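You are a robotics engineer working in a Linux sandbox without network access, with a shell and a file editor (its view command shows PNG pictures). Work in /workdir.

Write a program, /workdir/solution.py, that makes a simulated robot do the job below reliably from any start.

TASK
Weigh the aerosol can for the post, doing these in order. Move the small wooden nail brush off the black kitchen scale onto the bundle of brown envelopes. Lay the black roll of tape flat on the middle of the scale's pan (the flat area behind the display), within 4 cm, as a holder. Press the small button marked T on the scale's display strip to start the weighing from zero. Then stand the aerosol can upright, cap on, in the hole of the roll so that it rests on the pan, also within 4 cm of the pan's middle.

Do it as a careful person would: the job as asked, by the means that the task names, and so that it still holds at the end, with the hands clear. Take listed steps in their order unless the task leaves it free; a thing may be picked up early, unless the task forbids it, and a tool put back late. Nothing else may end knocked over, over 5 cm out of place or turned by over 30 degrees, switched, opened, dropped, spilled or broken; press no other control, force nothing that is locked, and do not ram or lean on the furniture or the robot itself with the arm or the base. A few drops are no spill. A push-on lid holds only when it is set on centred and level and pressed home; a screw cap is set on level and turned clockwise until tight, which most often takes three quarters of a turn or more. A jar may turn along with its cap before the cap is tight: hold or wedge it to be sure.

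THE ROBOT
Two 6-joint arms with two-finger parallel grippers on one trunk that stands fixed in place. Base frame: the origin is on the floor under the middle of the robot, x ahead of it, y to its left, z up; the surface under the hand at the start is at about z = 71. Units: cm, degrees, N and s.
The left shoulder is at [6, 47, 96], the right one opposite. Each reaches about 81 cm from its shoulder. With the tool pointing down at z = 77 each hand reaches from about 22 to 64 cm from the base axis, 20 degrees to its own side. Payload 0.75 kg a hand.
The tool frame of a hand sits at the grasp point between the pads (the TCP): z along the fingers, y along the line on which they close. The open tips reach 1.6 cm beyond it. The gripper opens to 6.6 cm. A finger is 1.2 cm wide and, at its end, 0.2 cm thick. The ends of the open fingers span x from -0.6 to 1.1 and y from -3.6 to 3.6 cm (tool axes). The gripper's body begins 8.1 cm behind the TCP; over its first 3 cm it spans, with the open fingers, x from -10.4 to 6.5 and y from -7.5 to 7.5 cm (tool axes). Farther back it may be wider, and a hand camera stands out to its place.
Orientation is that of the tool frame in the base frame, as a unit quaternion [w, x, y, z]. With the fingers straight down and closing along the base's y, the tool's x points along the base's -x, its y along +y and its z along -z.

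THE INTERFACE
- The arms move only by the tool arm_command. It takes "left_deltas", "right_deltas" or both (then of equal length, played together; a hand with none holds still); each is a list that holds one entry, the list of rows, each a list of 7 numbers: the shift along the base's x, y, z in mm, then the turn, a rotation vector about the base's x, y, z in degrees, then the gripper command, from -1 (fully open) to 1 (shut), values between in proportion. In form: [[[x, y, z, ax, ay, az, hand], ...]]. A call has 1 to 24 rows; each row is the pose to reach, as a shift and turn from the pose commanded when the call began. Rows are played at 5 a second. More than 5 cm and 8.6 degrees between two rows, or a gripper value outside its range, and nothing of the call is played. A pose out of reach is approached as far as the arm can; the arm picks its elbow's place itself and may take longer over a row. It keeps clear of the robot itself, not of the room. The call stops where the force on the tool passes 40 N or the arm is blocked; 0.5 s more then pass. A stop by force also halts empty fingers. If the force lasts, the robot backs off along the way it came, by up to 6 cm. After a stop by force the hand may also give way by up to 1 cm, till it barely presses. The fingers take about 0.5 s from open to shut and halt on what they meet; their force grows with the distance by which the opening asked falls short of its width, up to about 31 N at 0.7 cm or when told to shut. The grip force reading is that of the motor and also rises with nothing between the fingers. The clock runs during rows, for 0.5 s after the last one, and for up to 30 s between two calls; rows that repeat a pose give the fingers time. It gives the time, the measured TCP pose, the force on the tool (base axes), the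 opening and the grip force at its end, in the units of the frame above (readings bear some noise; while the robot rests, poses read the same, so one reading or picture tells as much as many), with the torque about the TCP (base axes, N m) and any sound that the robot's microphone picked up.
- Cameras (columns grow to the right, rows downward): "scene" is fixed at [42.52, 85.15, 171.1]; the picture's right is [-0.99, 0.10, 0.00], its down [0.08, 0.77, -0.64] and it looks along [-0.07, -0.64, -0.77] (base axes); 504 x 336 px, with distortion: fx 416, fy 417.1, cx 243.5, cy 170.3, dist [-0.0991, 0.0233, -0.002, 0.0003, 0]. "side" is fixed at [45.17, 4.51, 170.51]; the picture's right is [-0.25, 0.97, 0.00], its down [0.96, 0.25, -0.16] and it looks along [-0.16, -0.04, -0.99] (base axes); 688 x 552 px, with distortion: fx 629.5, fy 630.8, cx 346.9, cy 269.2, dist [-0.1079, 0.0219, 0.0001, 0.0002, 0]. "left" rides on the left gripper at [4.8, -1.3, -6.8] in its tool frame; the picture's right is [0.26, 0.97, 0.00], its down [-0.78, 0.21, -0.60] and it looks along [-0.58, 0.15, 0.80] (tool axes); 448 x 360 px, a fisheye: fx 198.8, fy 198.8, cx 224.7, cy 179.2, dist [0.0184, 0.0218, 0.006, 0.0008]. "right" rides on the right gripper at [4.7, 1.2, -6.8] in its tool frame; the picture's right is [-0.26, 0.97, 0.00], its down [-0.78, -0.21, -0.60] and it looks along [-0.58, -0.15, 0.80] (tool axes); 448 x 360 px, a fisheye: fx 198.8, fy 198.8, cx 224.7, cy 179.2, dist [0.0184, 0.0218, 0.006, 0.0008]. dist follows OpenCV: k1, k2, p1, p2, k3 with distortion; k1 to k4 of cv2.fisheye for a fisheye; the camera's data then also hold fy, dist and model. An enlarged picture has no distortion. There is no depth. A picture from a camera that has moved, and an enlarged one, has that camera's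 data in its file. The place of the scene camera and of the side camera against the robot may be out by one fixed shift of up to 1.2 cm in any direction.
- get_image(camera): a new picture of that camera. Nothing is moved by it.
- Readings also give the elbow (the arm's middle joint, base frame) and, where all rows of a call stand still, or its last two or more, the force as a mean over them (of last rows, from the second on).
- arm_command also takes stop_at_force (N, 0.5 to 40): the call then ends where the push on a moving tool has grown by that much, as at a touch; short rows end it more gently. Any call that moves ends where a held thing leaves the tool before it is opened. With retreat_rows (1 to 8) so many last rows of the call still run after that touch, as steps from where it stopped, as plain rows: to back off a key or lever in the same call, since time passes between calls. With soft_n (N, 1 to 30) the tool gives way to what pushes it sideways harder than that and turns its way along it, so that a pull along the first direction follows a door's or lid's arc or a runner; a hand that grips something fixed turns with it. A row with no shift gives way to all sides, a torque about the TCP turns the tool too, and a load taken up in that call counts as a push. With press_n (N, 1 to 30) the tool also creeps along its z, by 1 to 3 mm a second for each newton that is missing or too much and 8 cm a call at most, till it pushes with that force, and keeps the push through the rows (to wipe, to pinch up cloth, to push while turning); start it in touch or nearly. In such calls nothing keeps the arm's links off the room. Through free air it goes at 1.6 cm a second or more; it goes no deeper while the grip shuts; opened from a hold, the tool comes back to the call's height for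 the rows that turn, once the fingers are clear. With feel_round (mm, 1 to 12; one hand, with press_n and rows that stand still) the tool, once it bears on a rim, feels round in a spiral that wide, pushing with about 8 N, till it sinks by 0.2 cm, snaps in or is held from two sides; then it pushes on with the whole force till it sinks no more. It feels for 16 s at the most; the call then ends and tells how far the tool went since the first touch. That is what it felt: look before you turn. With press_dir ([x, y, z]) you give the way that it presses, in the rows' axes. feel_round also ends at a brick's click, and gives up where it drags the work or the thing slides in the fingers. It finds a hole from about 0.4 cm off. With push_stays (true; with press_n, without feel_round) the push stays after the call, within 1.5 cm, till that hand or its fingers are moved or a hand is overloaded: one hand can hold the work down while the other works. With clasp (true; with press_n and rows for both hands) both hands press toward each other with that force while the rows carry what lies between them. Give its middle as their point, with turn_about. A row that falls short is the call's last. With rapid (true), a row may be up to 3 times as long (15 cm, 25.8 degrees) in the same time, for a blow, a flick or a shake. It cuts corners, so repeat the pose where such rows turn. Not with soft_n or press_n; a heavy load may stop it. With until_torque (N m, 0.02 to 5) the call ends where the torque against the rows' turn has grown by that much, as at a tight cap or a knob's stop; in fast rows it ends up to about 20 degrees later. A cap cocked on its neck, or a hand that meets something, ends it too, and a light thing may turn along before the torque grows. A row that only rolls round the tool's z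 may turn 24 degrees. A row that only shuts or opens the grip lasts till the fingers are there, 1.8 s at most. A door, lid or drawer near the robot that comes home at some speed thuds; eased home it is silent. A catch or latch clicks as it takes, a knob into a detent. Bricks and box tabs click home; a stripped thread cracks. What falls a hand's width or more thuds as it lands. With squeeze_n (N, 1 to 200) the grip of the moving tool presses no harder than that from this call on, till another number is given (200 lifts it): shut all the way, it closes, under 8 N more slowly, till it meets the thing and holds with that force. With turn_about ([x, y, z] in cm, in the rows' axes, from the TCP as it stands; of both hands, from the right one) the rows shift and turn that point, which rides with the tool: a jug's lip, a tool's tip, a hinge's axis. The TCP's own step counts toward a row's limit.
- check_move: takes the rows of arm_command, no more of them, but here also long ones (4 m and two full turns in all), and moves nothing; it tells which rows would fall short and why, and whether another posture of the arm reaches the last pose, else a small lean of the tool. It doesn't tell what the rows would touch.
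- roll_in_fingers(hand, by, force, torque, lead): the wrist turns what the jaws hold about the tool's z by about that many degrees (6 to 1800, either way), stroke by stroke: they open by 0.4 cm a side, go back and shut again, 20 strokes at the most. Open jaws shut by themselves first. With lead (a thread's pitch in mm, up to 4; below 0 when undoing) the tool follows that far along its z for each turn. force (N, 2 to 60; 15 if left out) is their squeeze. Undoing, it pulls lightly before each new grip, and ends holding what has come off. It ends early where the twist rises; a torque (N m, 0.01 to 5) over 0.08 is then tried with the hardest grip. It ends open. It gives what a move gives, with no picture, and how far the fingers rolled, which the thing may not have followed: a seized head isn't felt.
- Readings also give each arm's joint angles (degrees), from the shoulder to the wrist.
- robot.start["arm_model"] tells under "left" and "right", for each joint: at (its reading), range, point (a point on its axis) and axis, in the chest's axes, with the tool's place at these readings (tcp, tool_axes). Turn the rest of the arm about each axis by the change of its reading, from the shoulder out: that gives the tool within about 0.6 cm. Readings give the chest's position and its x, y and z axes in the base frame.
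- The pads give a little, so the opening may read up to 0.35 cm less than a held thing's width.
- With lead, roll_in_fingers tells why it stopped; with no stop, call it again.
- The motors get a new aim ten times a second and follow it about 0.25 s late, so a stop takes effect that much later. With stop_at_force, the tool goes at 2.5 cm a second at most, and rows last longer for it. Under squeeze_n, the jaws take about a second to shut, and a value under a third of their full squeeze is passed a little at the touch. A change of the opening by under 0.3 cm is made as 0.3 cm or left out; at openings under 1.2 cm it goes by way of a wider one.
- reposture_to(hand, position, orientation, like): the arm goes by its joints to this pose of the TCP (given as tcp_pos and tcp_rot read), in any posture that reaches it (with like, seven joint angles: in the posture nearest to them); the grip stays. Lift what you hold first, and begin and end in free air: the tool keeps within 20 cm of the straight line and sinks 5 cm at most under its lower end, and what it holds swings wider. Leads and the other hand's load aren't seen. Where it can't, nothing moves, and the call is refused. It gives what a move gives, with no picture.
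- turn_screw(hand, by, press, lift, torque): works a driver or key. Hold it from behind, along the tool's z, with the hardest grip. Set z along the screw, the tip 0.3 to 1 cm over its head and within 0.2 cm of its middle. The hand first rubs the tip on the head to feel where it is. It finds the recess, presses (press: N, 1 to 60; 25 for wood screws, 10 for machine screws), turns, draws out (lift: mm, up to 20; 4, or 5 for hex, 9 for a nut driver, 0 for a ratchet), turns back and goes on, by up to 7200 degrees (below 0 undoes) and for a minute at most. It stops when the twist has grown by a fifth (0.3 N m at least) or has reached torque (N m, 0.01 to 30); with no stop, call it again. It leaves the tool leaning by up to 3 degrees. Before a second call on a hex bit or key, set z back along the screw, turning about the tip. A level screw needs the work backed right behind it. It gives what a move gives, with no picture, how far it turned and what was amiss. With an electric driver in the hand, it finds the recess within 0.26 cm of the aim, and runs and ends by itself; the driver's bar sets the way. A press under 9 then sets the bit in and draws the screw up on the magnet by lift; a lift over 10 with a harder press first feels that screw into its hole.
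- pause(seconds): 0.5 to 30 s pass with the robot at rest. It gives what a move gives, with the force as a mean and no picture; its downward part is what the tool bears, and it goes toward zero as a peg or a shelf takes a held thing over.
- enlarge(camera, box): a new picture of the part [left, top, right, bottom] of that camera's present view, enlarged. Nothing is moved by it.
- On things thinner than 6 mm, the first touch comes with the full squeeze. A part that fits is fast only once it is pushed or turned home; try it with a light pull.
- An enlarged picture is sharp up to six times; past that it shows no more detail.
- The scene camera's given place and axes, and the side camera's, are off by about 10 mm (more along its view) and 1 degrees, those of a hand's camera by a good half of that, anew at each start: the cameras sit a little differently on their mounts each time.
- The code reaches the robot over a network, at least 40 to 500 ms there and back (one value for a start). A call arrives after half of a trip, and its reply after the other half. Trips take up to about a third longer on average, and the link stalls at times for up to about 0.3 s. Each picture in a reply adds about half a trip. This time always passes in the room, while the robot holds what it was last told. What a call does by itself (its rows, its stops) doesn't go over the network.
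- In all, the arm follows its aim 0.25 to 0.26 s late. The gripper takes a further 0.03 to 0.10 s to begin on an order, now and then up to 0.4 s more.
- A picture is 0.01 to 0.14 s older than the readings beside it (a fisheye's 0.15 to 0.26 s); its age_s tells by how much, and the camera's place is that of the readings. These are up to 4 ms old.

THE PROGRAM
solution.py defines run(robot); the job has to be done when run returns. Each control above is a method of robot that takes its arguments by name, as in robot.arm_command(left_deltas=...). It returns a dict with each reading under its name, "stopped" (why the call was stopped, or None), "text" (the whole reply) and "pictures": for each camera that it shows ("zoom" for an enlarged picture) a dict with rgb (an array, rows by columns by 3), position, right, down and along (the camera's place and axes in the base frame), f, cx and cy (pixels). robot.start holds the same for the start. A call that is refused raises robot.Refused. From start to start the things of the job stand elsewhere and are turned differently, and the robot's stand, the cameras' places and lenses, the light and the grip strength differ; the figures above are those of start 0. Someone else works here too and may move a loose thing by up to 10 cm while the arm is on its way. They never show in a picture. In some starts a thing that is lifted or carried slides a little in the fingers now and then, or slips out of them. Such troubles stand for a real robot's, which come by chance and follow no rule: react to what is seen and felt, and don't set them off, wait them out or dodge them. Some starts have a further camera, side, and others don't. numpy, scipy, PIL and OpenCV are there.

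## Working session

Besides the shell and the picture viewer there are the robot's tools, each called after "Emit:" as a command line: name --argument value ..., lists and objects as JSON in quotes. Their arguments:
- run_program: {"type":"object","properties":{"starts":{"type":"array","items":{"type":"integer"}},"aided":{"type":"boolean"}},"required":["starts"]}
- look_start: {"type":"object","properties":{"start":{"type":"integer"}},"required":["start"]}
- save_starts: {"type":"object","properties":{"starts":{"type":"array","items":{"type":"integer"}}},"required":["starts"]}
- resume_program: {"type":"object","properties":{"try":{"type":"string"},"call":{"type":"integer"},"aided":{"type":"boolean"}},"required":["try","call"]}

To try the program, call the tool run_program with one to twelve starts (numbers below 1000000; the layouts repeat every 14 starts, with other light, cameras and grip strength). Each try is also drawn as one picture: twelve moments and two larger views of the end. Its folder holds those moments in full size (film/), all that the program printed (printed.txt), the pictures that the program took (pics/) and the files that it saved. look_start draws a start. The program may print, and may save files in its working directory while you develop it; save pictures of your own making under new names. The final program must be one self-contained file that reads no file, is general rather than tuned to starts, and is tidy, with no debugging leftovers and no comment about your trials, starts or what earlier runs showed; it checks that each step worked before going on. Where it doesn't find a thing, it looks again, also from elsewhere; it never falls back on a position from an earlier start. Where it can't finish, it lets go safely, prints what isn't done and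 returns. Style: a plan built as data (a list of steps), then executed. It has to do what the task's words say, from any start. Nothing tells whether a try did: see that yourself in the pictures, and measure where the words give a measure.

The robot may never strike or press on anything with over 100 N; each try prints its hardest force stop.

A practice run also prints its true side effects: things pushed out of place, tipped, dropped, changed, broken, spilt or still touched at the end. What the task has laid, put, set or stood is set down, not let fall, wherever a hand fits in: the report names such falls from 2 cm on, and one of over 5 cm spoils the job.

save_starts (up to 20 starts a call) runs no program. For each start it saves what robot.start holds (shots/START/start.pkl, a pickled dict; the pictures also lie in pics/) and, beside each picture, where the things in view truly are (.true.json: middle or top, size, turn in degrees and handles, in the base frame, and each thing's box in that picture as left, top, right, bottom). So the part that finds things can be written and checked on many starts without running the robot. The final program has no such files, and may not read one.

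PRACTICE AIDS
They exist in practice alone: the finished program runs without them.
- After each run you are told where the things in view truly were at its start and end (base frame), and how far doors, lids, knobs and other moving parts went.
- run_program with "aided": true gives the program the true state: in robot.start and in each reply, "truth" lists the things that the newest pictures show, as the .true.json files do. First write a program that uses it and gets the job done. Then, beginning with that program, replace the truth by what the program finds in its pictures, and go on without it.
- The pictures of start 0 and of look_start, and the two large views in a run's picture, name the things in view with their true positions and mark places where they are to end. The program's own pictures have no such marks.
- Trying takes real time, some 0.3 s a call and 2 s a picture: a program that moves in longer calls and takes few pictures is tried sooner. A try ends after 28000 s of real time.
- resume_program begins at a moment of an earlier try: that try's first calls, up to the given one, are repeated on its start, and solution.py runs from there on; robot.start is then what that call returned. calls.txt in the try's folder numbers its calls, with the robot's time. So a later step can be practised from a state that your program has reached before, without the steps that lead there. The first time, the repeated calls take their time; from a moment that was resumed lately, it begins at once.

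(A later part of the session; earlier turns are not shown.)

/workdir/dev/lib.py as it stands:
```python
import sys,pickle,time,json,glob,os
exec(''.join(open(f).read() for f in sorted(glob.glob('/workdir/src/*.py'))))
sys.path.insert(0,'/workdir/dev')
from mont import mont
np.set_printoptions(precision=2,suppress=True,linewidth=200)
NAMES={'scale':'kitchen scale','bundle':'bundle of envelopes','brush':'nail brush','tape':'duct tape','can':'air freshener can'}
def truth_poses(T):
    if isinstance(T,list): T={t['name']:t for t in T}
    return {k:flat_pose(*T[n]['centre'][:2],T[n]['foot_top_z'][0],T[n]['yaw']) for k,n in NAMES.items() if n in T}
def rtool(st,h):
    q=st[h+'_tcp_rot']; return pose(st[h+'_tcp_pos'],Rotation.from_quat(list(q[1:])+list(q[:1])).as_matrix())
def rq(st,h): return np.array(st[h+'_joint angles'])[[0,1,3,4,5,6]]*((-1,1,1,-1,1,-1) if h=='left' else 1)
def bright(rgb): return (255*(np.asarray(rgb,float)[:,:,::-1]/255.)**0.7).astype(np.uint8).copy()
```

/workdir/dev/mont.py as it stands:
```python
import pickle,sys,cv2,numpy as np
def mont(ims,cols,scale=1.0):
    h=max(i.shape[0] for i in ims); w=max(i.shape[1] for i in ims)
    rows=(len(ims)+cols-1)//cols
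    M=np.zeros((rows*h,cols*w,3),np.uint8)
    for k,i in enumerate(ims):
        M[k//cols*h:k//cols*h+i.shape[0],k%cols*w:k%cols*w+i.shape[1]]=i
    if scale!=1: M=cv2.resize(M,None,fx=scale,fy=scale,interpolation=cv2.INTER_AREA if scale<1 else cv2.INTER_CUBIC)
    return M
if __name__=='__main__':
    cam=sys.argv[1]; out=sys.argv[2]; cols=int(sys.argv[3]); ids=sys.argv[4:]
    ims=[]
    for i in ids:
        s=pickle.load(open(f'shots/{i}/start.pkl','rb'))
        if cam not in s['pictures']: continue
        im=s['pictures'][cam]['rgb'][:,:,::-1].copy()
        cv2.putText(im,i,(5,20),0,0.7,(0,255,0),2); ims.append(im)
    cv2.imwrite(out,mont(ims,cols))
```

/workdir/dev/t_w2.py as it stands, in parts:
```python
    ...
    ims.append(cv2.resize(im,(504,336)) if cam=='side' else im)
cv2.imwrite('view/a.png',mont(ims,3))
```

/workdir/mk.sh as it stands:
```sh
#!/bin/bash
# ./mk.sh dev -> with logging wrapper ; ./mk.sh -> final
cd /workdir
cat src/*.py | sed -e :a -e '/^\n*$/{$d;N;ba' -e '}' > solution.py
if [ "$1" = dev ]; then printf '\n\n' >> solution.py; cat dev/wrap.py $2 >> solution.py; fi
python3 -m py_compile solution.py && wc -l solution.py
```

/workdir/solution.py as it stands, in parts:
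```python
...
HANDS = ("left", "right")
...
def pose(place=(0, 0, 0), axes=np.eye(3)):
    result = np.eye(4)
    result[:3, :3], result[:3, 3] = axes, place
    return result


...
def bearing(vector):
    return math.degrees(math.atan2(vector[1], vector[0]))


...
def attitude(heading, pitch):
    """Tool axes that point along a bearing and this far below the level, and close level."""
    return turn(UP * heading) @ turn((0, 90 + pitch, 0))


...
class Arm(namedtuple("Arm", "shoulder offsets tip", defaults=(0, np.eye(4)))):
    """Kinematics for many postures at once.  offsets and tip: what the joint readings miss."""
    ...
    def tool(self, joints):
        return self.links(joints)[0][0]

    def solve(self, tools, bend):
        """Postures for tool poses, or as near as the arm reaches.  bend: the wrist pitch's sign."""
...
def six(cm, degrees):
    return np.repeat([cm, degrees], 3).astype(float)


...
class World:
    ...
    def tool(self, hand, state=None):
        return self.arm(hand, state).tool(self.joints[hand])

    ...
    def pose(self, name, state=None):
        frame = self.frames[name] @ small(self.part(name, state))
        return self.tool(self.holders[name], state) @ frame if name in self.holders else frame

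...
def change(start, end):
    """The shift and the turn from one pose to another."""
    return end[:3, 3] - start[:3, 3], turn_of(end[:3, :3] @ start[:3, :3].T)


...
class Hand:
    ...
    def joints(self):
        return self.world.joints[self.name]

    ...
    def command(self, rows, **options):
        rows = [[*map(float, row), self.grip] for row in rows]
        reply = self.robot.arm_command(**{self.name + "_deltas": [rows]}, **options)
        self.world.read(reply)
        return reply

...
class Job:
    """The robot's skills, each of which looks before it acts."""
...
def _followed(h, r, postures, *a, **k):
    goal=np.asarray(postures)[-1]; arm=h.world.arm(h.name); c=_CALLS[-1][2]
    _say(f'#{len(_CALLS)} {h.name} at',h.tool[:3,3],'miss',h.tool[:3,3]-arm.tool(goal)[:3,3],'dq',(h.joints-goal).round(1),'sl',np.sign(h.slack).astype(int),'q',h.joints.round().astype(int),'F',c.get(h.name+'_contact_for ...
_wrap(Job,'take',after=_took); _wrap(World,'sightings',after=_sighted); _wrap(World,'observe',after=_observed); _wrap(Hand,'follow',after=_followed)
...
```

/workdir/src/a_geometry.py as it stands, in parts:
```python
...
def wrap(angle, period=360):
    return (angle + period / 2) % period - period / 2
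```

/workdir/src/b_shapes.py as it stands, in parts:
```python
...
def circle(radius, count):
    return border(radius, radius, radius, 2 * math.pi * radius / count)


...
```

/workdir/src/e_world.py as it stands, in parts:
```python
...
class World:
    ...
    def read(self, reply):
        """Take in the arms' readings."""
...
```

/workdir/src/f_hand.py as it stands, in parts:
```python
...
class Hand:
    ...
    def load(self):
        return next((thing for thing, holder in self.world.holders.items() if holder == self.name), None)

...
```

```bash
cd /workdir
grep -v " \(scale\|bundle\) True" runs/005_start0/log.txt | cut -c1-190
```

```text
   0.0 == prepare
   0.0    put scale [42.92 -0.64 71.  ] 
   0.0    put bundle [47.36 25.76 71.  ] 
   0.0    put can [ 53.21 -17.99  71.  ] 
   0.0   p-1 scene can True 1.08/1.00 [ 52.91 -18.62  71.  ] err [0.5  0.28 0.05] tilt 0/0
   0.0   p-1 scene tape False 0.55/1.00  
   0.0    put brush [39.23  3.47 72.8 ] 
   0.0   p-1 scene brush True 1.00/1.00 [39.08  4.22 72.8 ] err [ 0.57  0.21 -0.  ] tilt 0/0
   0.0   p-1 side can True 0.98/1.00 [ 52.42 -19.35  71.  ] err [ 0.03 -0.45  0.05] tilt 0/0
   0.0    put tape [ 36.6  -27.48  71.  ] 
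   0.0   p-1 side tape True 1.11/0.55 [ 36.55 -27.43  71.  ] err [-0.05 -0.13  0.  ] tilt 0/0
   0.0   p-1 side brush True 1.10/1.00 [38.82  4.01 72.81] err [0.32 0.01 0.01] tilt 0/0
   2.6 #1 left at [ 25.82  11.7  105.48] miss [-0.04 -0.07 -0.26] dq [-0.1  0.1  0.3  0.  -0.4 -0.1] sl [ 1 -1  1 -1 -1  0] q [-61   9  79   0  92 -61] F [8.9, -18.8, 6.5] op 6.6 
   2.6 == park left
   5.9 #2 left at [ 26.95  41.2  105.05] miss [-0.05  0.2   1.05] dq [ 2.1 -0.4 -1.7 -1.8  1.8  2.7] sl [ 1 -1  1 -1 -1  1] q [-14 -38 126  -2  76   3] F [9.2, -4.2, 6.8] op 6.6 
   7.6 #3 left grip 0 0.0 22.4
   9.5 #5 left grip 3.3 3.31 0.0
  11.5 #7 left grip 6.6 6.6 0.2
  11.5 mount left [ 4.06 -2.02 -7.24]
  14.2 #9 right at [ 32.67 -24.25 104.19] miss [0.01 0.09 0.19] dq [-0.   0.2 -0.5  0.2  0.5 -0.6] sl [ 1 -1 -1  1  1 -1] q [40 -1 95  0 87 40] F [-0.4, 0.6, -9.1] op 6.6 
  14.2 == park right
  16.7 #10 right at [ 27.13 -41.39 104.42] miss [ 0.13 -0.39  0.42] dq [-1.5 -0.6 -0.3  0.5  0.  -1.3] sl [-1 -1  1 -1 -1 -1] q [ 14 -38 127   0  75  -1] F [8.2, 5.6, 7.6] op 6.6 
  18.3 #11 right grip 0 0.0 24.5
  21.1 #13 right grip 3.3 3.31 0.0
  23.0 #15 right grip 6.6 6.6 0.0
  23.0 mount right [ 4.05  1.58 -6.93]
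  23.0   p6 scene can True 1.08/1.00 [ 52.53 -19.03  71.  ] err [ 0.13 -0.13  0.05] tilt 0/0
  23.0   p6 scene tape True 0.61/1.00 [ 36.69 -27.24  71.  ] err [0.09 0.07 0.  ] tilt 0/0
  23.0   p6 scene brush True 0.95/1.00 [38.75  4.09 72.82] err [0.25 0.09 0.02] tilt 0/0
  23.0   p7 side can True 0.98/1.00 [ 52.42 -19.16  71.  ] err [ 0.02 -0.25  0.05] tilt 0/0
  23.0   p7 side tape True 1.18/1.00 [ 36.62 -27.27  71.01] err [0.02 0.03 0.01] tilt 0/0
  23.0   p7 side brush True 1.10/1.00 [38.84  4.09 72.82] err [0.34 0.09 0.02] tilt 0/0
  23.0 == pick brush
  23.0 == close_in brush
  23.0 == park right
  26.9 #19 left grip 6.6 6.6 0.0
  31.2 #20 left at [38.44  5.52 81.74] miss [-0.39  0.14 -1.07] dq [-0.2  1.   0.2 -0.2 -0.1 -0.4] sl [-1  1 -1 -1 -1  1] q [-50  40  78  -8  56  43] F [-11.0, 15.0, 3.8] op 6.6 
  31.2   p8 left can True 0.78/0.84 [ 52.41 -19.24  70.98] err [ 0.   -0.33  0.03] tilt 0/0
  31.2   p8 left tape True 0.57/1.00 [ 36.54 -27.31  71.01] err [-0.07  0.    0.01] tilt 0/0
  31.2   p8 left brush True 1.01/1.00 [38.7   4.07 72.83] err [0.2  0.07 0.03] tilt 0/0
  33.8 #22 left at [38.83  4.73 79.38] miss [ 0.13 -0.04  0.  ] dq [ 0.2  0.2 -0.3 -0.5  0.1  0.7] sl [-1  1 -1 -1 -1  1] q [-50  42  77 -10  53  46] F [-8.5, 12.4, 5.1] op 6.6 
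  33.8   p9 left can True 0.78/0.80 [ 52.46 -19.23  70.94] err [ 0.04 -0.32 -0.01] tilt 0/0
  33.8   p9 left tape True 0.55/1.00 [ 36.54 -27.34  71.01] err [-0.06 -0.02  0.01] tilt 1/0
  33.8   p9 left brush True 0.98/1.00 [38.73  4.07 72.84] err [0.23 0.07 0.04] tilt 0/0
  36.4 #24 left at [38.73  4.23 75.38] miss [ 0.    0.16 -0.07] dq [-0.1  0.   0.1  0.8  0.2 -0.9] sl [-1  1 -1  1 -1 -1] q [-51  47  76  -9  49  45] F [-10.5, 13.8, 4.9] op 6.6 
  36.4   p10 left can True 1.04/0.42 [ 52.48 -19.21  70.92] err [ 0.06 -0.3  -0.03] tilt 0/0
  36.4   p10 left tape True 0.55/1.00 [ 36.53 -27.31  71.01] err [-0.07  0.02  0.01] tilt 1/0
  36.4   p10 left brush True 0.86/1.00 [38.71  4.11 72.85] err [0.21 0.11 0.05] tilt 0/0
  38.5 #26 left grip 0 3.5 31.5
  38.5    put brush [38.71  4.11 72.85] left
  40.6 #27 left at [38.57  4.35 77.24] miss [-0.33  0.29 -0.72] dq [ 0.   0.8 -0.  -0.2  0.6  0.3] sl [-1 -1 -1  1  1 -1] q [-51  45  76  -8  52  44] F [2.0, -3.3, -9.5] op 3.5 
  40.6   p11 left can True 0.88/0.34 [ 52.47 -19.19  70.92] err [ 0.05 -0.28 -0.03] tilt 0/0
  40.6   p11 left tape None 0.52/0.55 [ 36.5  -27.31  71.01] err [-0.1   0.01  0.01] tilt 1/0
  40.6   p11 left brush True 0.90/0.70 [38.36  4.36 74.68] err [0.17 0.17 0.08] tilt 0/1
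  40.6 == set_down left brush
  44.6 #29 left at [46.93 25.6  78.36] miss [ 0.13 -0.02  0.4 ] dq [-0.4 -0.5 -0.1  1.6  0.2 -1.7] sl [ 1 -1  1  1 -1 -1] q [-27  32 100  -3  40  15] F [15.2, -9.1, -7.9] op 3.48 
  44.6   p12 left brush False 0.49/0.72 [46.82 25.36 75.86] err [0.2  0.03 0.76] tilt 1/2
  47.1 #31 left at [46.52 25.43 76.51] miss [-0.1  -0.18  0.37] dq [-0.2 -0.6  0.3 -0.4 -0.   0.2] sl [ 1  1  1 -1 -1  1] q [-27  34 101  -5  36  17] F [2.7, -2.6, 6.3] op 3.48 
  48.5 #32 left at [46.66 25.69 76.16] miss [0.04 0.09 0.02] dq [-0.   0.1 -0.2  0.7  0.4 -0.7] sl [ 1  1 -1  1  1 -1] q [-27  34 101  -4  37  16] F [-14.1, 7.2, 3.5] op 3.48 
  48.5   p13 left brush False 0.46/0.72 [46.55 25.53 73.68] err [0.06 0.01 0.68] tilt 1/2
  50.6 #34 STOP stopped in row 3 (left hand): the force on the tool changed by as much as was asked; the commanded pose now lies on the row's line, as far along as th
  50.6 #34 left at [46.59 25.63 75.78] miss [0.05 0.03 1.85] dq [ 0.  -2.4 -0.2  0.6  2.9 -0.5] sl [0 0 0 0 0 0] q [-27  35 101  -5  36  17] F [-6.0, 2.1, -2.1] op 3.48 TOUCH
  52.1 #35 left grip 6.6 6.6 0.0
  52.1    put brush [46.43 25.53 72.4 ] 
  54.6 #36 left at [46.06 26.46 83.06] miss [ 0.29  0.11 -0.11] dq [ 0.1  0.7 -1.   0.6  0.8 -0.4] sl [ 1 -1 -1  1  1 -1] q [-26  25 101  -4  47  16] F [-1.1, 1.0, -9.6] op 6.6 
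  54.6   p14 left brush False 0.53/1.00 [46.43 25.53 72.4 ] err [0.13 0.03 0.  ] tilt 0/0
  54.6 == pick tape
  54.6 == close_in tape
  54.6 == park left
  58.8 #38 left at [ 27.29  40.76 104.98] miss [ 0.33 -0.24  1.02] dq [-1.1 -0.4 -1.4  0.8  0.1 -1.3] sl [ 1 -1  1  1  1 -1] q [-16 -38 126   0  75   1] F [9.9, -4.0, 5.7] op 6.6 
  60.0 #39 right grip 6.6 6.6 0.0
  63.4 #40 right at [ 40.32 -30.11  80.82] miss [-0.13  0.04 -0.76] dq [ 0.1  1.6 -0.8 -0.1  0.8  0.3] sl [ 1  1 -1  1 -1 -1] q [ 22  19 118  14  38 -60] F [-11.7, -4.9, 4.3] op 6.6 
  63.4   p15 right bundle False 0.79/0.34 [46.41 25.06 71.  ] err [ 0.21 -0.44 -0.  ] tilt 0/0
  63.4   p15 right can True 0.99/0.80 [ 52.59 -19.21  70.92] err [ 0.16 -0.29 -0.03] tilt 0/0
  63.4   p15 right tape True 1.35/0.81 [ 36.65 -27.28  71.02] err [0.05 0.05 0.02] tilt 1/0
  63.4   p15 right brush True 0.83/1.00 [46.85 24.47 72.38] err [ 0.55 -1.03 -0.02] tilt 0/0
  66.0 #42 right at [ 40.77 -29.31  78.26] miss [-0.07 -0.04  0.09] dq [ 0.1 -0.1 -0.1 -0.5  0.4  0.6] sl [ 1  1 -1 -1 -1  1] q [ 23  23 117  14  34 -57] F [-11.2, -5.9, 3.5] op 6.6 
  66.0    put bundle [48.87 38.17 71.  ] 
  66.0   p16 right can True 1.05/0.58 [ 52.51 -18.81  70.93] err [ 0.08  0.1  -0.02] tilt 0/0
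  66.0   p16 right tape True 1.40/0.77 [ 36.59 -27.07  71.02] err [-0.01  0.25  0.02] tilt 1/0
  66.0   p16 right brush True 0.86/1.00 [46.71 24.73 72.39] err [ 0.41 -0.77 -0.01] tilt 0/0
  68.7 #44 right at [ 41.06 -28.49  74.28] miss [-0.06  0.08  0.01] dq [-0.  -0.   0.1  0.8 -0.1 -0.8] sl [ 1  1 -1  1 -1 -1] q [ 24  30 116  17  28 -60] F [-11.0, -5.3, 6.0] op 6.6 
  68.7   p17 right bundle False 0.65/0.59 [49.05 38.44 71.  ] err [ 2.85 12.94  0.  ] tilt 0/0
  68.7   p17 right can True 1.12/0.35 [ 52.53 -18.79  70.92] err [ 0.11  0.13 -0.03] tilt 0/0
  68.7   p17 right tape True 1.31/0.52 [ 36.58 -27.05  71.02] err [-0.02  0.28  0.02] tilt 1/0
  68.7    put brush [44.96 32.95 72.4 ] 
  68.7   p17 right brush True 0.87/1.00 [44.64 29.42 72.36] err [-1.66  3.93 -0.04] tilt 0/0
  71.1 #46 right grip 0 1.7 31.1
  71.1    put tape [ 36.61 -27.05  71.01] right
  72.9 #47 right at [ 40.8  -28.65  76.42] miss [-0.4  -0.1  -0.22] dq [ 0.2  0.1  0.3 -0.6  0.4  0.5] sl [ 1 -1  1 -1  1  1] q [ 24  26 116  14  31 -57] F [9.3, 3.5, -12.5] op 1.7 
  72.9 == set_down right tape
  77.7 #49 right at [45.56 -4.74 77.7 ] miss [ 0.32 -0.45 -0.89] dq [ 0.1  2.4 -3.1 -2.   3.2  0.6] sl [ 1  1 -1 -1  1  1] q [ 50  54  59 -12  61  42] F [-17.6, -21.3, 0.8] op 1.7 
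  79.9 #51 right at [45.06 -4.32 76.48] miss [-0.14  0.01 -0.65] dq [ 0.   0.5  0.3  0.3 -0.8 -0.1] sl [-1 -1  1  1 -1 -1] q [ 50  53  63 -10  55  42] F [18.0, 22.3, -8.9] op 1.7 
  81.3 #52 right at [45.26 -4.49 77.16] miss [ 0.06 -0.17  0.03] dq [ 0.   0.  -0.1 -0.5  0.4  0.8] sl [-1 -1 -1 -1  1  1] q [ 50  52  62 -10  57  43] F [-3.7, -3.0, -11.2] op 1.7 
  82.8 #53 right at [45.19 -4.18 77.29] miss [-0.01  0.15  0.16] dq [-0.1 -0.1 -0.2  0.7  0.  -0.8] sl [-1 -1  1  1 -1 -1] q [50 52 62 -9 56 41] F [12.0, 16.1, -7.4] op 1.7 
  84.5 #54 right at [45.21 -4.41 76.92] miss [ 0.02 -0.08 -0.21] dq [ 0.1 -0.1  0.7 -0.7 -0.9  0.2] sl [ 1  1  1 -1 -1  1] q [ 50  52  63 -11  55  42] F [10.4, 11.9, -2.8] op 1.7 
  86.4 #56 STOP stopped in row 3 (right hand): the force on the tool changed by as much as was asked; the commanded pose now lies on the row's line, as far along as t
  86.4 #56 right at [45.19 -4.39 76.91] miss [-0.03 -0.07  1.98] dq [ 0.1 -2.4  0.8 -0.4  1.4  0.3] sl [0 0 0 0 0 0] q [ 50  52  63 -10  55  42] F [7.6, 9.8, 0.1] op 1.7 TOUCH
  88.9 #57 right grip 6.6 6.55 0.1
  88.9    put tape [43.89  0.29 72.8 ] 
  91.3 #58 right at [43.39 -4.68 83.71] miss [-0.16  0.1  -0.47] dq [ 0.1  0.9 -0.9  0.3  0.9 -0.1] sl [ 1 -1  1  1  1 -1] q [ 51  44  66 -10  62  42] F [10.7, 12.0, -4.4] op 6.55 
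  91.3   p21 right tape True 1.28/0.83 [43.87  0.14 72.8 ] err [-0.13  0.35 -0.  ] tilt 0/0
  91.3 == tare
  91.3 == close_in scale
  91.3 == park left
  93.5 #60 right grip 0 0.0 24.0
  96.4 #61 right at [33.7  -5.18 82.71] miss [ 0.14 -0.03  0.54] dq [-0.9 -0.3 -0.6  2.   1.  -1.7] sl [ 1 -1  1  1  1 -1] q [56 38 77  0 65 -3] F [9.2, 12.4, -5.9] op 0.0 
  99.1 #63 right at [33.87 -5.29 77.78] miss [ 0.29 -0.05  0.08] dq [-0.  -0.2  0.3 -0.8 -0.6  0.6] sl [ 1  1  1 -1 -1  1] q [57 42 80 -3 58  0] F [3.7, 3.9, 5.8] op 0.0 
 100.6 #64 right at [33.41 -5.18 77.69] miss [-0.18  0.04  0.  ] dq [-0.  -0.1  0.2  0.7 -0.  -0.8] sl [ 1  1 -1  1  1 -1] q [57 42 80 -1 59 -2] F [-10.0, -18.0, 2.4] op 0.0 
 102.7 #66 right at [33.9  -5.18 76.  ] miss [0.3  0.04 0.11] dq [-0.  -0.1 -0.  -0.7 -0.4  1. ] sl [ 1  1 -1 -1 -1  1] q [57 44 80 -3 56  0] F [-5.0, -8.6, 3.6] op 0.0 
 104.2 #67 right at [33.48 -5.03 75.99] miss [-0.12  0.18  0.11] dq [ 0.1 -0.1  0.   0.5 -0.1 -0.4] sl [ 1  1 -1  1  1 -1] q [57 44 80 -2 56 -1] F [-0.4, -2.4, 3.3] op 0.0 
 107.2 #69 STOP stopped in row 8 (right hand): the force on the tool changed by as much as was asked; the commanded pose now lies on the row's line, as far along as t
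 107.2 SOUND heard: click
 107.2 #69 right at [33.72 -5.23 73.95] miss [ 0.11 -0.04  1.76] dq [-0.1 -2.3  0.6  0.   1.3  0. ] sl [0 0 0 0 0 0] q [57 47 80 -2 54 -1] F [0.9, 0.8, 2.1] op 0.0 TOUCH
 109.6 #70 right at [33.3 -5.1 81.8] miss [-0.27  0.14 -0.39] dq [ 0.3  0.7 -0.5  0.2  0.5 -0.2] sl [ 1 -1 -1  1  1 -1] q [57 39 78 -2 65 -1] F [-1.5, -2.1, -7.6] op 0.0 
 109.6 == close_in scale
 109.6 == park left
 112.0 #73 right grip 0 0.0 24.2
 113.5 #74 right at [33.95 -5.5  82.1 ] miss [ 0.37 -0.24 -0.07] dq [-0.3 -0.2  0.4 -0.7 -0.7  0.7] sl [-1 -1  1 -1 -1  1] q [57 38 79 -3 64  0] F [10.2, 18.1, -3.8] op 0.0 
 116.1 #76 right at [33.34 -5.11 77.83] miss [-0.25  0.14  0.16] dq [ 0.1 -0.3  0.2  0.8 -0.  -0.5] sl [ 1  1  1  1 -1 -1] q [57 42 80 -1 58 -1] F [3.4, 2.6, 4.7] op 0.0 
 117.6 #77 right at [33.8  -5.52 77.7 ] miss [ 0.21 -0.28  0.02] dq [-0.1  0.  -0.1 -0.8  0.4  0.2] sl [-1  1 -1 -1  1  1] q [57 43 80 -3 59  0] F [-10.3, -15.4, 2.2] op 0.0 
 119.0 #78 right at [33.34 -5.   77.65] miss [-0.25  0.24 -0.03] dq [ 0.3  0.   0.   0.3 -0.3 -0.2] sl [ 1  1  1  1 -1 -1] q [57 43 80 -2 58 -1] F [5.1, 7.0, 3.4] op 0.0 
 120.5 #79 right at [33.87 -5.3  77.79] miss [ 0.28 -0.07  0.11] dq [-0.2  0.1 -0.5 -0.3  0.4  0.4] sl [-1  1 -1 -1  1  1] q [57 43 79 -2 59  0] F [-12.0, -15.9, 1.7] op 0.0 
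 122.6 #81 right at [33.34 -5.   75.86] miss [-0.26  0.23 -0.02] dq [ 0.2 -0.   0.1  0.6 -0.3 -0.6] sl [ 1  1  1  1 -1 -1] q [57 45 80 -2 56 -1] F [3.4, 4.1, 5.2] op 0.0 
 124.1 #82 right at [33.84 -5.55 75.82] miss [ 0.24 -0.32 -0.06] dq [-0.3  0.1 -0.  -0.4  0.3  0.3] sl [-1  1 -1 -1  1  1] q [57 45 80 -2 57  0] F [-10.1, -14.4, 2.9] op 0.0 
 125.6 #83 right at [33.4  -4.89 75.86] miss [-0.19  0.34 -0.02] dq [ 0.3  0.1 -0.1  0.3 -0.4 -0.3] sl [ 1 -1 -1  1 -1 -1] q [57 45 80 -2 56 -1] F [0.1, -1.9, -3.9] op 0.0 
 127.0 #84 right at [33.68 -5.58 75.73] miss [ 0.08 -0.36 -0.15] dq [-0.1 -0.   0.4 -0.6  0.   0.5] sl [-1 -1  1 -1  1  1] q [57 45 80 -3 56  0] F [10.3, 16.4, -7.5] op 0.0 
 128.9 #86 right at [33.5  -4.96 76.07] miss [-0.1   0.26  0.19] dq [ 0.1 -0.1 -0.2  0.5  0.  -0.6] sl [ 1 -1 -1  1 -1 -1] q [57 44 80 -2 56 -1] F [-1.6, -5.0, -4.7] op 0.0 
 130.6 #87 right at [33.79 -5.41 75.82] miss [ 0.19 -0.18 -0.06] dq [-0.1 -0.1  0.4 -0.6 -0.5  0.7] sl [-1  1  1 -1 -1  1] q [57 44 80 -3 56  0] F [1.3, 3.7, 4.0] op 0.0 
 132.1 #88 right at [33.34 -5.1  75.9 ] miss [-0.26  0.13  0.01] dq [ 0.2  0.3 -0.6  0.4  0.9 -0.5] sl [ 1  1 -1  1  1 -1] q [57 45 79 -2 57 -1] F [-10.5, -16.5, 4.1] op 0.0 
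 133.5 #89 right at [33.94 -5.44 75.73] miss [ 0.34 -0.22 -0.15] dq [-0.3  0.1  0.2 -0.5 -0.5  0.5] sl [-1 -1  1 -1 -1  1] q [57 45 80 -3 56  0] F [12.1, 18.3, -7.2] op 0.0 
 135.6 #90 STOP stopped in row 6 (right hand): the force on the tool changed by as much as was asked; the commanded pose now lies on the row's line, as far along as t
 135.6 #90 right at [33.56 -5.08 75.24] miss [-0.05  0.13  3.06] dq [-0.  -3.8  0.6  0.5  2.8 -0.2] sl [0 0 0 0 0 0] q [57 45 80 -2 55  0] F [-0.1, 0.7, -2.2] op 0.0 TOUCH
 137.9 #91 right at [33.61 -5.15 82.25] miss [0.04 0.11 0.07] dq [ 0.1  0.7 -1.4 -0.1  1.5 -0.1] sl [ 1 -1 -1 -1  1  1] q [57 39 77 -2 66 -1] F [-1.3, -3.6, -8.7] op 0.0 
 137.9 == close_in scale
 137.9 == park left
 140.2 #94 right grip 0 0.0 24.4
 141.7 #95 right at [33.48 -5.23 82.08] miss [-0.09  0.04 -0.09] dq [ 0.  -0.2  0.6  0.3 -0.8  0.3] sl [-1 -1  1  1 -1  1] q [57 38 79 -2 63  0] F [11.2, 19.2, -3.8] op 0.0 
 144.3 #97 right at [33.64 -5.48 77.67] miss [ 0.06 -0.23  0.  ] dq [-0.  -0.4  0.8 -0.6 -0.6 -0.7] sl [ 1  1  1 -1 -1 -1] q [57 42 81 -3 58 -1] F [3.9, 4.8, 4.5] op 0.0 
 146.4 #99 right at [33.52 -5.03 75.96] miss [-0.07  0.21  0.09] dq [ 0.   0.2 -0.6  0.6  0.5  0.8] sl [-1  1 -1  1 -1  1] q [57 45 79 -2 57  1] F [-7.7, -10.8, 3.4] op 0.0 
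 149.8 #101 STOP stopped in row 10 (right hand): the force on the tool changed by as much as was asked; the commanded pose now lies on the row's line, as far along as 
 149.8 SOUND heard: click
 149.8 #101 right at [33.64 -5.36 74.04] miss [ 0.03 -0.14  1.87] dq [-0.1 -2.4  0.5 -0.1  2.  -0.9] sl [0 0 0 0 0 0] q [57 47 80 -2 54 -1] F [1.2, 2.3, 2.8] op 0.0 TOUCH
 152.0 #102 right at [33.5  -5.2  81.76] miss [-0.07  0.07 -0.41] dq [ 0.1  0.9 -0.8  0.   0.6  0.4] sl [ 1 -1 -1  1  1  1] q [57 39 78 -2 65  0] F [-1.6, -4.0, -7.9] op 0.0 
 152.0 == pick can
 152.0 == close_in can
 152.0 == park left
 154.8 #105 right grip 6.6 6.6 0.1
 157.7 #106 right at [ 33.72  -4.58 107.16] miss [0.22 0.48 0.16] dq [ 0.1  2.3 -4.4 -0.   1.9 -1.1] sl [ 1 -1 -1  1  1 -1] q [ 57  37  32  -2 112  -1] F [-2.8, -3.1, -10.4] op 6.6 
 163.7 #108 right at [ 44.17 -23.88  85.29] miss [-0.44 -0.79  0.3 ] dq [-0.4 -1.   1.7  0.2 -0.9  0.4] sl [-1  1  1 -1 -1  1] q [ 34  26 140   6 -60   1] F [5.6, 3.3, 5.6] op 6.6 
 163.7   p37 right can True 0.86/0.91 [ 52.67 -18.8   70.93] err [ 0.24  0.11 -0.02] tilt 0/0
 166.4 #110 right at [ 49.2  -20.57  83.06] miss [-0.04  0.04 -0.46] dq [-0.1  0.7 -0.2 -0.4 -0.  -0.4] sl [-1  1 -1 -1  1 -1] q [ 34  35 127   4 -54   0] F [-10.1, -5.8, 7.1] op 6.6 
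 167.8 #111 right at [ 49.24 -20.68  83.79] miss [-0.   -0.07  0.26] dq [ 0.  -0.4  0.2  0.3 -0.1  0.6] sl [ 1 -1  1  1  1  1] q [ 34  34 127   5 -54   1] F [8.9, 4.1, -12.5] op 6.6 
 169.3 #112 right at [ 49.26 -20.57  83.26] miss [ 0.01  0.04 -0.27] dq [-0.2  0.4 -0.2 -0.6 -0.  -0.7] sl [-1  1 -1 -1  1 -1] q [ 34  34 127   4 -54   0] F [-8.4, -3.8, 6.6] op 6.6 
 170.7 #113 right at [ 49.19 -20.64  83.51] miss [-0.06 -0.03 -0.02] dq [ 0.1 -0.1  0.1  0.4  0.1  0.7] sl [ 1 -1  1  1  1  1] q [ 34  34 127   5 -54   1] F [8.4, 3.7, -10.6] op 6.6 
 170.7   p38 right can True 0.88/0.90 [ 52.66 -18.8   70.93] err [ 0.23  0.11 -0.02] tilt 0/0
 173.2 #115 right at [ 52.58 -18.83  82.25] miss [-0.03 -0.04 -0.18] dq [-0.1  0.2  0.  -0.4 -0.2 -0.4] sl [-1  1 -1 -1  1 -1] q [ 33  39 118   4 -50   0] F [-11.6, -5.8, 8.7] op 6.6 
 173.2   p39 right can True 0.78/0.87 [ 52.65 -18.81  70.93] err [ 0.21  0.1  -0.02] tilt 0/0
 175.1 #117 right grip 0 5.57 31.0
 175.1    put can [ 52.65 -18.81  70.93] right
 176.9 #118 right at [ 52.64 -18.91  84.26] miss [ 0.05 -0.18 -0.44] dq [-0.   0.4 -0.1  0.7  0.5 -0.1] sl [-1 -1  1  1  1 -1] q [ 33  35 119   5 -46  -1] F [10.7, 6.2, -15.9] op 5.57 
 176.9   p40 right can True 0.73/0.77 [ 52.7  -18.94  72.51] err [ 0.12  0.14 -0.04] tilt 1/0
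 176.9 == set_down right can
 181.3 #120 right at [44.21  0.56 91.81] miss [-0.05  0.27 -0.14] dq [ 0.   0.4 -0.5 -1.2  0.3  1.3] sl [ 1  1 -1 -1  1  1] q [ 52  30 104  -1 -25   2] F [-10.8, -15.3, 0.9] op 5.57 
 181.3 == view_from left
 184.9 #121 left at [40.32 11.03 95.49] miss [ 0.33 -0.39 -1.  ] dq [ 0.2  2.1 -1.3 -0.9  0.6  1.5] sl [-1  1 -1 -1 -1  1] q [-42  11 103 -20  35  34] F [-10.8, 10.0, -0.8] op 6.6 
 184.9   p41 right bundle False 0.71/0.28 [48.92 38.73 71.01] err [ 2.72 13.23  0.01] tilt 0/0
 184.9   p41 right can True 0.80/0.77 [44.07  0.54 80.06] err [ 0.1   0.11 -0.09] tilt 0/1
 184.9    put brush [50.07 26.32 71.77] 
 184.9   p41 right brush True 0.83/0.61 [49.82 25.66 72.08] err [ 3.23  0.14 -0.35] tilt 10/0
 184.9   p42 left can True 0.67/0.93 [44.05  0.53 80.07] err [ 0.09  0.13 -0.08] tilt 0/1
 184.9   p42 left tape True 0.83/0.70 [44.05  0.22 72.81] err [0.05 0.42 0.01] tilt 0/0
 187.9 #124 right at [44.3   0.12 90.53] miss [ 0.11 -0.23  0.03] dq [-0.2 -0.   0.4 -0.1 -0.8  0.2] sl [-1  1  1 -1 -1  1] q [ 51  32 105  -1 -28   3] F [3.6, 3.7, 2.4] op 5.57 
 187.9   p43 right bundle False 0.57/0.22 [48.88 38.76 71.01] err [ 2.68 13.26  0.01] tilt 0/0
 187.9   p43 right can True 0.79/0.77 [44.19  0.08 78.73] err [ 0.16  0.1  -0.12] tilt 1/0
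 187.9   p43 right brush True 0.77/0.65 [49.93 25.9  71.83] err [ 3.35  0.36 -0.59] tilt 9/0
 187.9   p44 left can True 0.66/0.93 [44.17  0.02 78.73] err [ 0.12  0.08 -0.12] tilt 0/0
 187.9   p44 left tape True 0.84/0.70 [44.    0.22 72.82] err [0.   0.43 0.02] tilt 0/0
 190.9 #127 right at [44.23  0.28 88.22] miss [ 0.07 -0.07 -0.01] dq [ 0.1 -0.   0.   1.   0.  -1.2] sl [ 1  1 -1  1 -1 -1] q [ 52  35 104   0 -31   1] F [-7.6, -11.9, 4.1] op 5.57 
 190.9   p45 right bundle False 0.57/0.21 [48.84 38.76 71.01] err [ 2.64 13.26  0.01] tilt 0/0
 190.9   p45 right can True 0.80/0.77 [44.14  0.11 76.42] err [ 0.09  0.04 -0.23] tilt 0/0
 190.9   p45 right brush True 0.70/1.00 [50.23 26.86 71.19] err [ 3.65  1.21 -1.24] tilt 11/0
 190.9   p46 left can True 0.65/0.86 [44.14  0.13 76.39] err [ 0.07  0.01 -0.26] tilt 0/0
 190.9   p46 left tape True 0.80/0.70 [43.96  0.2  72.83] err [-0.04  0.4   0.03] tilt 0/0
 193.9 #130 right at [44.    0.39 85.84] miss [-0.13  0.02 -0.02] dq [-0.1  0.   0.2 -0.9 -0.3  1.7] sl [ 1  1 -1  1 -1  1] q [ 52  38 104  -1 -34   3] F [-9.2, -10.8, 5.2] op 5.57 
 195.3 #131 right at [44.1   0.36 85.73] miss [-0.03 -0.01 -0.13] dq [ 0.1  0.1 -0.   0.6  0.1 -1.4] sl [ 1  1 -1  1  1 -1] q [ 52  38 104   1 -33   0] F [-9.4, -14.1, 3.1] op 5.57 
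 196.8 #132 right at [44.17  0.32 85.77] miss [ 0.04 -0.04 -0.09] dq [-0.2  0.1 -0.  -0.6  0.1  0.5] sl [-1 -1  1 -1 -1  1] q [ 52  38 104   0 -33   2] F [-0.5, 1.9, -7.1] op 5.57 
 196.8   p47 right bundle False 0.42/0.47 [48.85 38.74 71.01] err [ 2.65 13.24  0.01] tilt 0/0
 196.8   p47 right can True 0.70/0.77 [43.99  0.12 74.14] err [0.02 0.09 0.59] tilt 0/1
 196.8   p47 right brush False 0.70/1.00 [50.24 27.02 71.07] err [ 3.66  1.36 -1.36] tilt 11/0
 196.8   p48 left can True 0.71/0.80 [44.15  0.18 73.64] err [0.04 0.14 0.09] tilt 1/1
 196.8   p48 left tape True 0.84/0.69 [43.95  0.18 72.84] err [-0.05  0.38  0.04] tilt 0/0
 199.9 #135 STOP stopped in row 4 (right hand): the force on the tool changed by as much as was asked; the commanded pose now lies on the row's line, as far along as t
 199.9 #135 right at [44.37  0.43 85.71] miss [0.2  0.15 2.12] dq [-0.  -2.5  0.2  0.3  1.3 -0.8] sl [0 0 0 0 0 0] q [ 52  38 104   0 -34   2] F [-2.1, -1.9, 0.5] op 5.57 TOUCH
 201.4 #136 right grip 6.6 6.58 0.1
 201.4    put can [44.37  0.42 72.8 ] 
 204.0 #137 right at [38.54 -6.41 88.88] miss [-0.01  0.21  0.2 ] dq [ 0.1  0.1 -0.2 -0.3 -0.3  0.5] sl [ 1 -1  1 -1 -1  1] q [ 52  24 126  -1 -42   3] F [7.7, 8.4, -9.0] op 6.58 
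 204.0   p49 right bundle False 0.57/0.40 [48.82 38.75 71.01] err [ 2.63 13.25  0.01] tilt 0/0
 204.0   p49 right can True 1.01/0.89 [44.4   0.55 72.76] err [0.19 0.04 0.01] tilt 0/0
 204.0   p49 right brush False 0.69/1.00 [50.31 27.07 71.04] err [ 3.72  1.41 -1.39] tilt 11/0
 204.0 == park left
 208.2 #139 left at [ 27.21  41.45 105.18] miss [0.21 0.38 1.06] dq [ 0.4 -0.1 -1.9  0.7  1.4 -0.4] sl [ 1 -1  1  1  1 -1] q [-15 -38 125  -1  76   2] F [11.1, -4.5, 5.4] op 6.6 
 208.2 == park right
```

View /workdir/runs/005_start0/film.png

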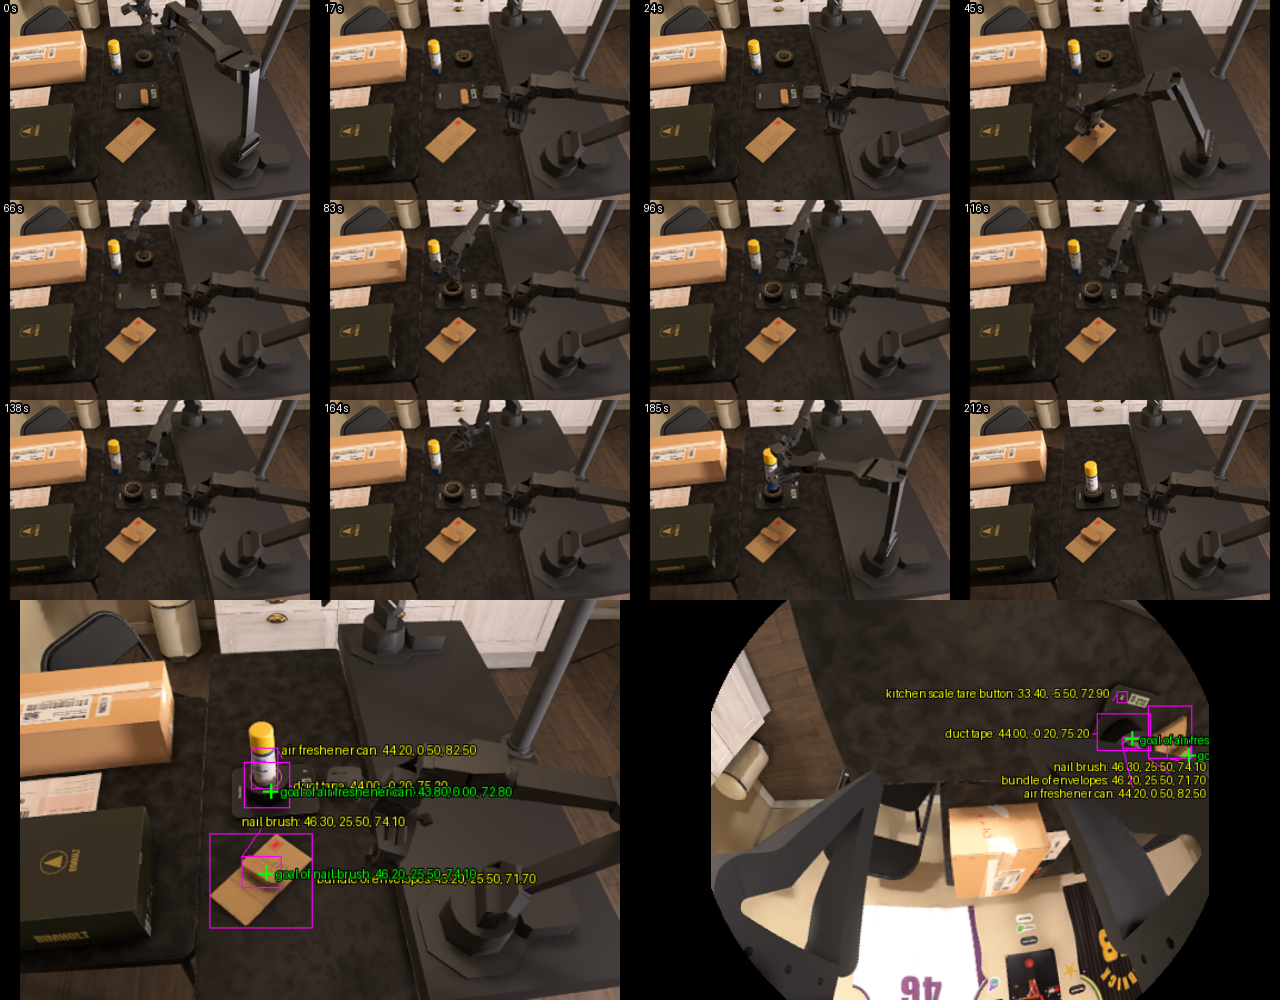

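```bash
cd /workdir; cat > dev/p1.py <<'E'
def run(robot):
    job=Job(robot); w=job.world; rng=np.random.default_rng(5); D=[]
    cmd={h:w.joints[h].copy() for h in HANDS}
    def go(h,q,tag,pace=3.0,hold=2):
        a=Arm(w.shoulders[h]); T0=a.tool(cmd[h]); T1=a.tool(q); s,t=change(T0,T1)
        n=int(max(np.linalg.norm(s)/pace*1.2,np.linalg.norm(t)/6,np.abs(q-cmd[h]).max()/6))+1; n=min(n,22)
        rows=[np.concatenate(change(T0,a.tool(cmd[h]+(q-cmd[h])*k/n)))*six(10,1) for k in range(1,n+1)]
        q0=w.joints[h].copy(); c0=cmd[h].copy(); r=job.hands[h].command(rows+rows[-1:]*hold); cmd[h]=q.copy()
        D.append(dict(h=h,tag=tag,q0=q0,c0=c0,q=w.joints[h].copy(),c=q.copy(),F=r[h+'_contact_force'],T=r[h+'_torque'],stop=r['stopped'],tcp=r[h+'_tcp_pos'],rot=r[h+'_tcp_rot']))
    for h,sg in (('left',1),('right',-1)):
        a=Arm(w.shoulders[h]); go(h,a.solve(pose((27,41*sg,104),attitude(-16*sg,75)),1)[0],'far')
    for h,sg in (('left',1),('right',-1)):
        a=Arm(w.shoulders[h])
        for p,pitch in (((34,24,98),80),((33,7,86),80),((40,5,86),70),((34,10,99),70)) if h=='right' else (((45,30,84),80),((40,6,85),80),((48,10,85),65),((34,20,99),70)):
            p=np.array(p)*(1,sg,1); base=a.solve(pose(p,attitude(bearing(p-a.shoulder)+10,pitch)),1)[0]; go(h,base,'far')
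            for k in range(14):
                q=base+rng.normal(0,1,6)*(0.7,1.6,1.4,1,1.2,1)*(1 if k<9 else 0.5); go(h,q,'near')
            go(h,cmd[h],'rest')
        go(h,a.solve(pose((27,41*sg,104),attitude(-16*sg,75)),1)[0],'far')
    pickle.dump(D,open('fr.pkl','wb'))
E
cat src/*.py > solution.py; echo "import pickle" >> solution.py; cat dev/p1.py >> solution.py; python3 -m py_compile solution.py
```

```text
(no output)
```

Emit:
run_program --starts '[0,14,7]' --aided true

```text
start 0: the program ran to its end; ended at 218 s after 132 calls; force stops 0; side effects: none; picture: runs/006_start0/film.png
truly, at the start (base frame, cm): nail brush middle [38.5, 4.0, 74.5], turned -89.0 degrees; bundle of envelopes middle [46.2, 25.5, 71.7], turned -135.0 degrees; duct tape middle [36.6, -27.3, 73.4], turned -4.0 degrees; kitchen scale pan top [43.8, 0.0, 72.8], turned -90.0 degrees; kitchen scale tare button middle [33.4, -5.5, 72.9], slid to -0.0 (shut 0.0, open 0.2); air freshener can middle [52.4, -18.9, 80.7], turned 127.0 degrees; lid middle [52.4, -18.9, 90.0], turned 127.0 degrees; kitchen scale middle [42.0, 0.0, 71.9], turned -90.0 degrees; front short carton flap middle [77.5, -27.1, 85.5], turned to -0.0 degrees (shut 0.0, open 160.0)
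truly, at the end (base frame, cm): nail brush middle [38.5, 4.0, 74.5], turned -89.0 degrees; bundle of envelopes middle [46.2, 25.5, 71.7], turned -135.0 degrees; duct tape middle [36.6, -27.3, 73.4], turned -4.0 degrees; kitchen scale pan top [43.8, 0.0, 72.8], turned -90.0 degrees; kitchen scale tare button middle [33.4, -5.5, 72.9], slid to -0.0 (shut 0.0, open 0.2); air freshener can middle [52.4, -18.9, 80.7], turned 127.0 degrees; lid middle [52.4, -18.9, 90.0], turned 127.0 degrees
truly, parts that move: kitchen scale tare button slides from 0 (shut) to 2 (open) mm: -0 at the start, -0 to -0 on the way, -0 at the end; front short carton flap turns from 0 (shut) to 160 (open) degrees: -0 at the start, -0 to -0 on the way, -0 at the end; shoe box lid turns from 0 (shut) to 165 (open) degrees: -0 at the start, -0 to -0 on the way, -0 at the end

start 14: the program ran to its end; ended at 203 s after 132 calls; force stops 0; side effects: none; picture: runs/006_start14/film.png
truly, at the start (base frame, cm): nail brush middle [38.5, 4.0, 74.5], turned -89.0 degrees; bundle of envelopes middle [46.2, 25.5, 71.7], turned -135.0 degrees; duct tape middle [36.6, -27.3, 73.4], turned -4.0 degrees; kitchen scale pan top [43.8, 0.0, 72.8], turned -90.0 degrees; kitchen scale tare button middle [33.4, -5.5, 72.9], slid to -0.0 (shut 0.0, open 0.2); air freshener can middle [52.4, -18.9, 80.7], turned 127.0 degrees; lid middle [52.4, -18.9, 90.0], turned 127.0 degrees; kitchen scale middle [42.0, 0.0, 71.9], turned -90.0 degrees; front short carton flap middle [77.5, -27.1, 85.5], turned to -0.0 degrees (shut 0.0, open 160.0)
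truly, at the end (base frame, cm): nail brush middle [38.5, 4.0, 74.5], turned -89.0 degrees; bundle of envelopes middle [46.2, 25.5, 71.7], turned -135.0 degrees; duct tape middle [36.6, -27.3, 73.4], turned -4.0 degrees; kitchen scale pan top [43.8, 0.0, 72.8], turned -90.0 degrees; kitchen scale tare button middle [33.4, -5.5, 72.9], slid to -0.0 (shut 0.0, open 0.2); air freshener can middle [52.4, -18.9, 80.7], turned 127.0 degrees; lid middle [52.4, -18.9, 90.0], turned 127.0 degrees
truly, parts that move: kitchen scale tare button slides from 0 (shut) to 2 (open) mm: -0 at the start, -0 to -0 on the way, -0 at the end; front short carton flap turns from 0 (shut) to 160 (open) degrees: -0 at the start, -0 to -0 on the way, -0 at the end; shoe box lid turns from 0 (shut) to 165 (open) degrees: -0 at the start, -0 to -0 on the way, -0 at the end

start 7: the program ran to its end; ended at 227 s after 132 calls; force stops 0; side effects: none; picture: runs/006_start7/film.png
truly, at the start (base frame, cm): nail brush middle [36.1, -2.3, 74.5], turned -77.0 degrees; bundle of envelopes middle [49.7, 18.8, 71.7], turned 23.0 degrees; duct tape middle [39.6, -25.2, 73.4], turned 40.0 degrees; kitchen scale pan top [43.8, -5.0, 72.8], turned -90.0 degrees; kitchen scale tare button middle [33.4, -10.5, 72.9], slid to -0.0 (shut 0.0, open 0.2); air freshener can middle [60.7, -25.3, 80.7], turned 71.0 degrees; lid middle [60.7, -25.3, 90.0], turned 71.0 degrees; kitchen scale middle [42.0, -5.0, 71.9], turned -90.0 degrees; front short carton flap middle [77.5, -32.1, 85.5], turned to -0.0 degrees (shut 0.0, open 160.0)
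truly, at the end (base frame, cm): nail brush middle [36.1, -2.3, 74.5], turned -77.0 degrees; bundle of envelopes middle [49.7, 18.8, 71.7], turned 23.0 degrees; duct tape middle [39.6, -25.2, 73.4], turned 40.0 degrees; kitchen scale pan top [43.8, -5.0, 72.8], turned -90.0 degrees; kitchen scale tare button middle [33.4, -10.5, 72.9], slid to -0.0 (shut 0.0, open 0.2); air freshener can middle [60.7, -25.3, 80.7], turned 71.0 degrees; lid middle [60.7, -25.3, 90.0], turned 71.0 degrees
truly, parts that move: kitchen scale tare button slides from 0 (shut) to 2 (open) mm: -0 at the start, -0 to -0 on the way, -0 at the end; front short carton flap turns from 0 (shut) to 160 (open) degrees: -0 at the start, -0 to -0 on the way, -0 at the end; shoe box lid turns from 0 (shut) to 165 (open) degrees: -0 at the start, -0 to -0 on the way, -0 at the end
```

```bash
cd /workdir; cat > dev/t_p1.py <<'E'
exec(open('dev/lib.py').read())
import matplotlib; matplotlib.use('Agg'); import matplotlib.pyplot as plt
fig,ax=plt.subplots(2,3,figsize=(15,8)); ax=ax.ravel()
for s,col in zip((0,14,7),'rgb'):
    D=pickle.load(open(f'runs/006_start{s}/fr.pkl','rb'))
    for h,mk in (('left','o'),('right','x')):
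        E=[d for d in D if d['h']==h]
        for j in range(6):
            mv=np.array([d['q'][j]-d['q0'][j] for d in E]); lag=np.array([d['c'][j]-d['q'][j] for d in E])
            ax[j].plot(np.clip(mv,-5,5)+np.random.normal(0,.02,len(mv)),lag,col+mk,ms=3,mfc='none')
for j in range(6): ax[j].grid(); ax[j].set_title(str(j))
plt.tight_layout(); plt.savefig('view/a.png',dpi=80)
E
python3 dev/t_p1.py
```

```text
Traceback (most recent call last):
  File "/workdir/dev/t_p1.py", line 2, in <module>
    import matplotlib; matplotlib.use('Agg'); import matplotlib.pyplot as plt
    ^^^^^^^^^^^^^^^^^
ModuleNotFoundError: No module named 'matplotlib'
```

```bash
cd /workdir; cat > dev/plot.py <<'E'
import numpy as np,cv2
def scatter(series,title,size=(420,330)):
    X=np.concatenate([s[0] for s in series]);Y=np.concatenate([s[1] for s in series]); x0,x1,y0,y1=X.min(),X.max(),Y.min(),Y.max()
    im=np.full((size[1],size[0],3),255,np.uint8); f=lambda x,y:(int(40+(x-x0)/(x1-x0+1e-9)*(size[0]-50)),int(size[1]-25-(y-y0)/(y1-y0+1e-9)*(size[1]-45)))
    def ticks(a,b):
        st=[s for s in (.05,.1,.2,.5,1,2,5,10,20,50) if (b-a)/s<9][0]; return np.arange(np.ceil(a/st)*st,b,st)
    for x in ticks(x0,x1): cv2.line(im,f(x,y0),f(x,y1),(210,)*3); cv2.putText(im,f'{x:.2g}',(f(x,y0)[0]-8,size[1]-8),0,.38,0)
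    for y in ticks(y0,y1): cv2.line(im,f(x0,y),f(x1,y),(210,)*3); cv2.putText(im,f'{round(y,3):.2g}',(2,f(x0,y)[1]+4),0,.38,0)
    for xs,ys,c in series:
        for x,y in zip(xs,ys): cv2.circle(im,f(x,y),2,c,-1)
    cv2.putText(im,title,(45,14),0,.5,0); return im
COL=[(0,0,220),(0,150,255),(0,150,0),(0,220,150),(220,0,0),(255,160,100),(0,0,0),(200,0,200)]
E
cat > dev/t_p1.py <<'E'
exec(open('dev/lib.py').read())
from plot import *
S=[[] for j in range(6)]; k=0
for s in (0,14,7):
    D=pickle.load(open(f'runs/006_start{s}/fr.pkl','rb'))
    for h in HANDS:
        E=[d for d in D if d['h']==h]
        for j in range(6):
            mv=np.array([d['q'][j]-d['q0'][j] for d in E]); lag=np.array([d['c'][j]-d['q'][j] for d in E])
            S[j].append((np.clip(mv,-5,5)+np.random.normal(0,.02,len(mv)),lag+np.random.normal(0,.01,len(mv)),COL[k]))
        k+=1
cv2.imwrite('view/a.png',mont([scatter(S[j],f'joint {j}: lag vs move') for j in range(6)],3))
E
python3 dev/t_p1.py
```

```text
(no output)
```

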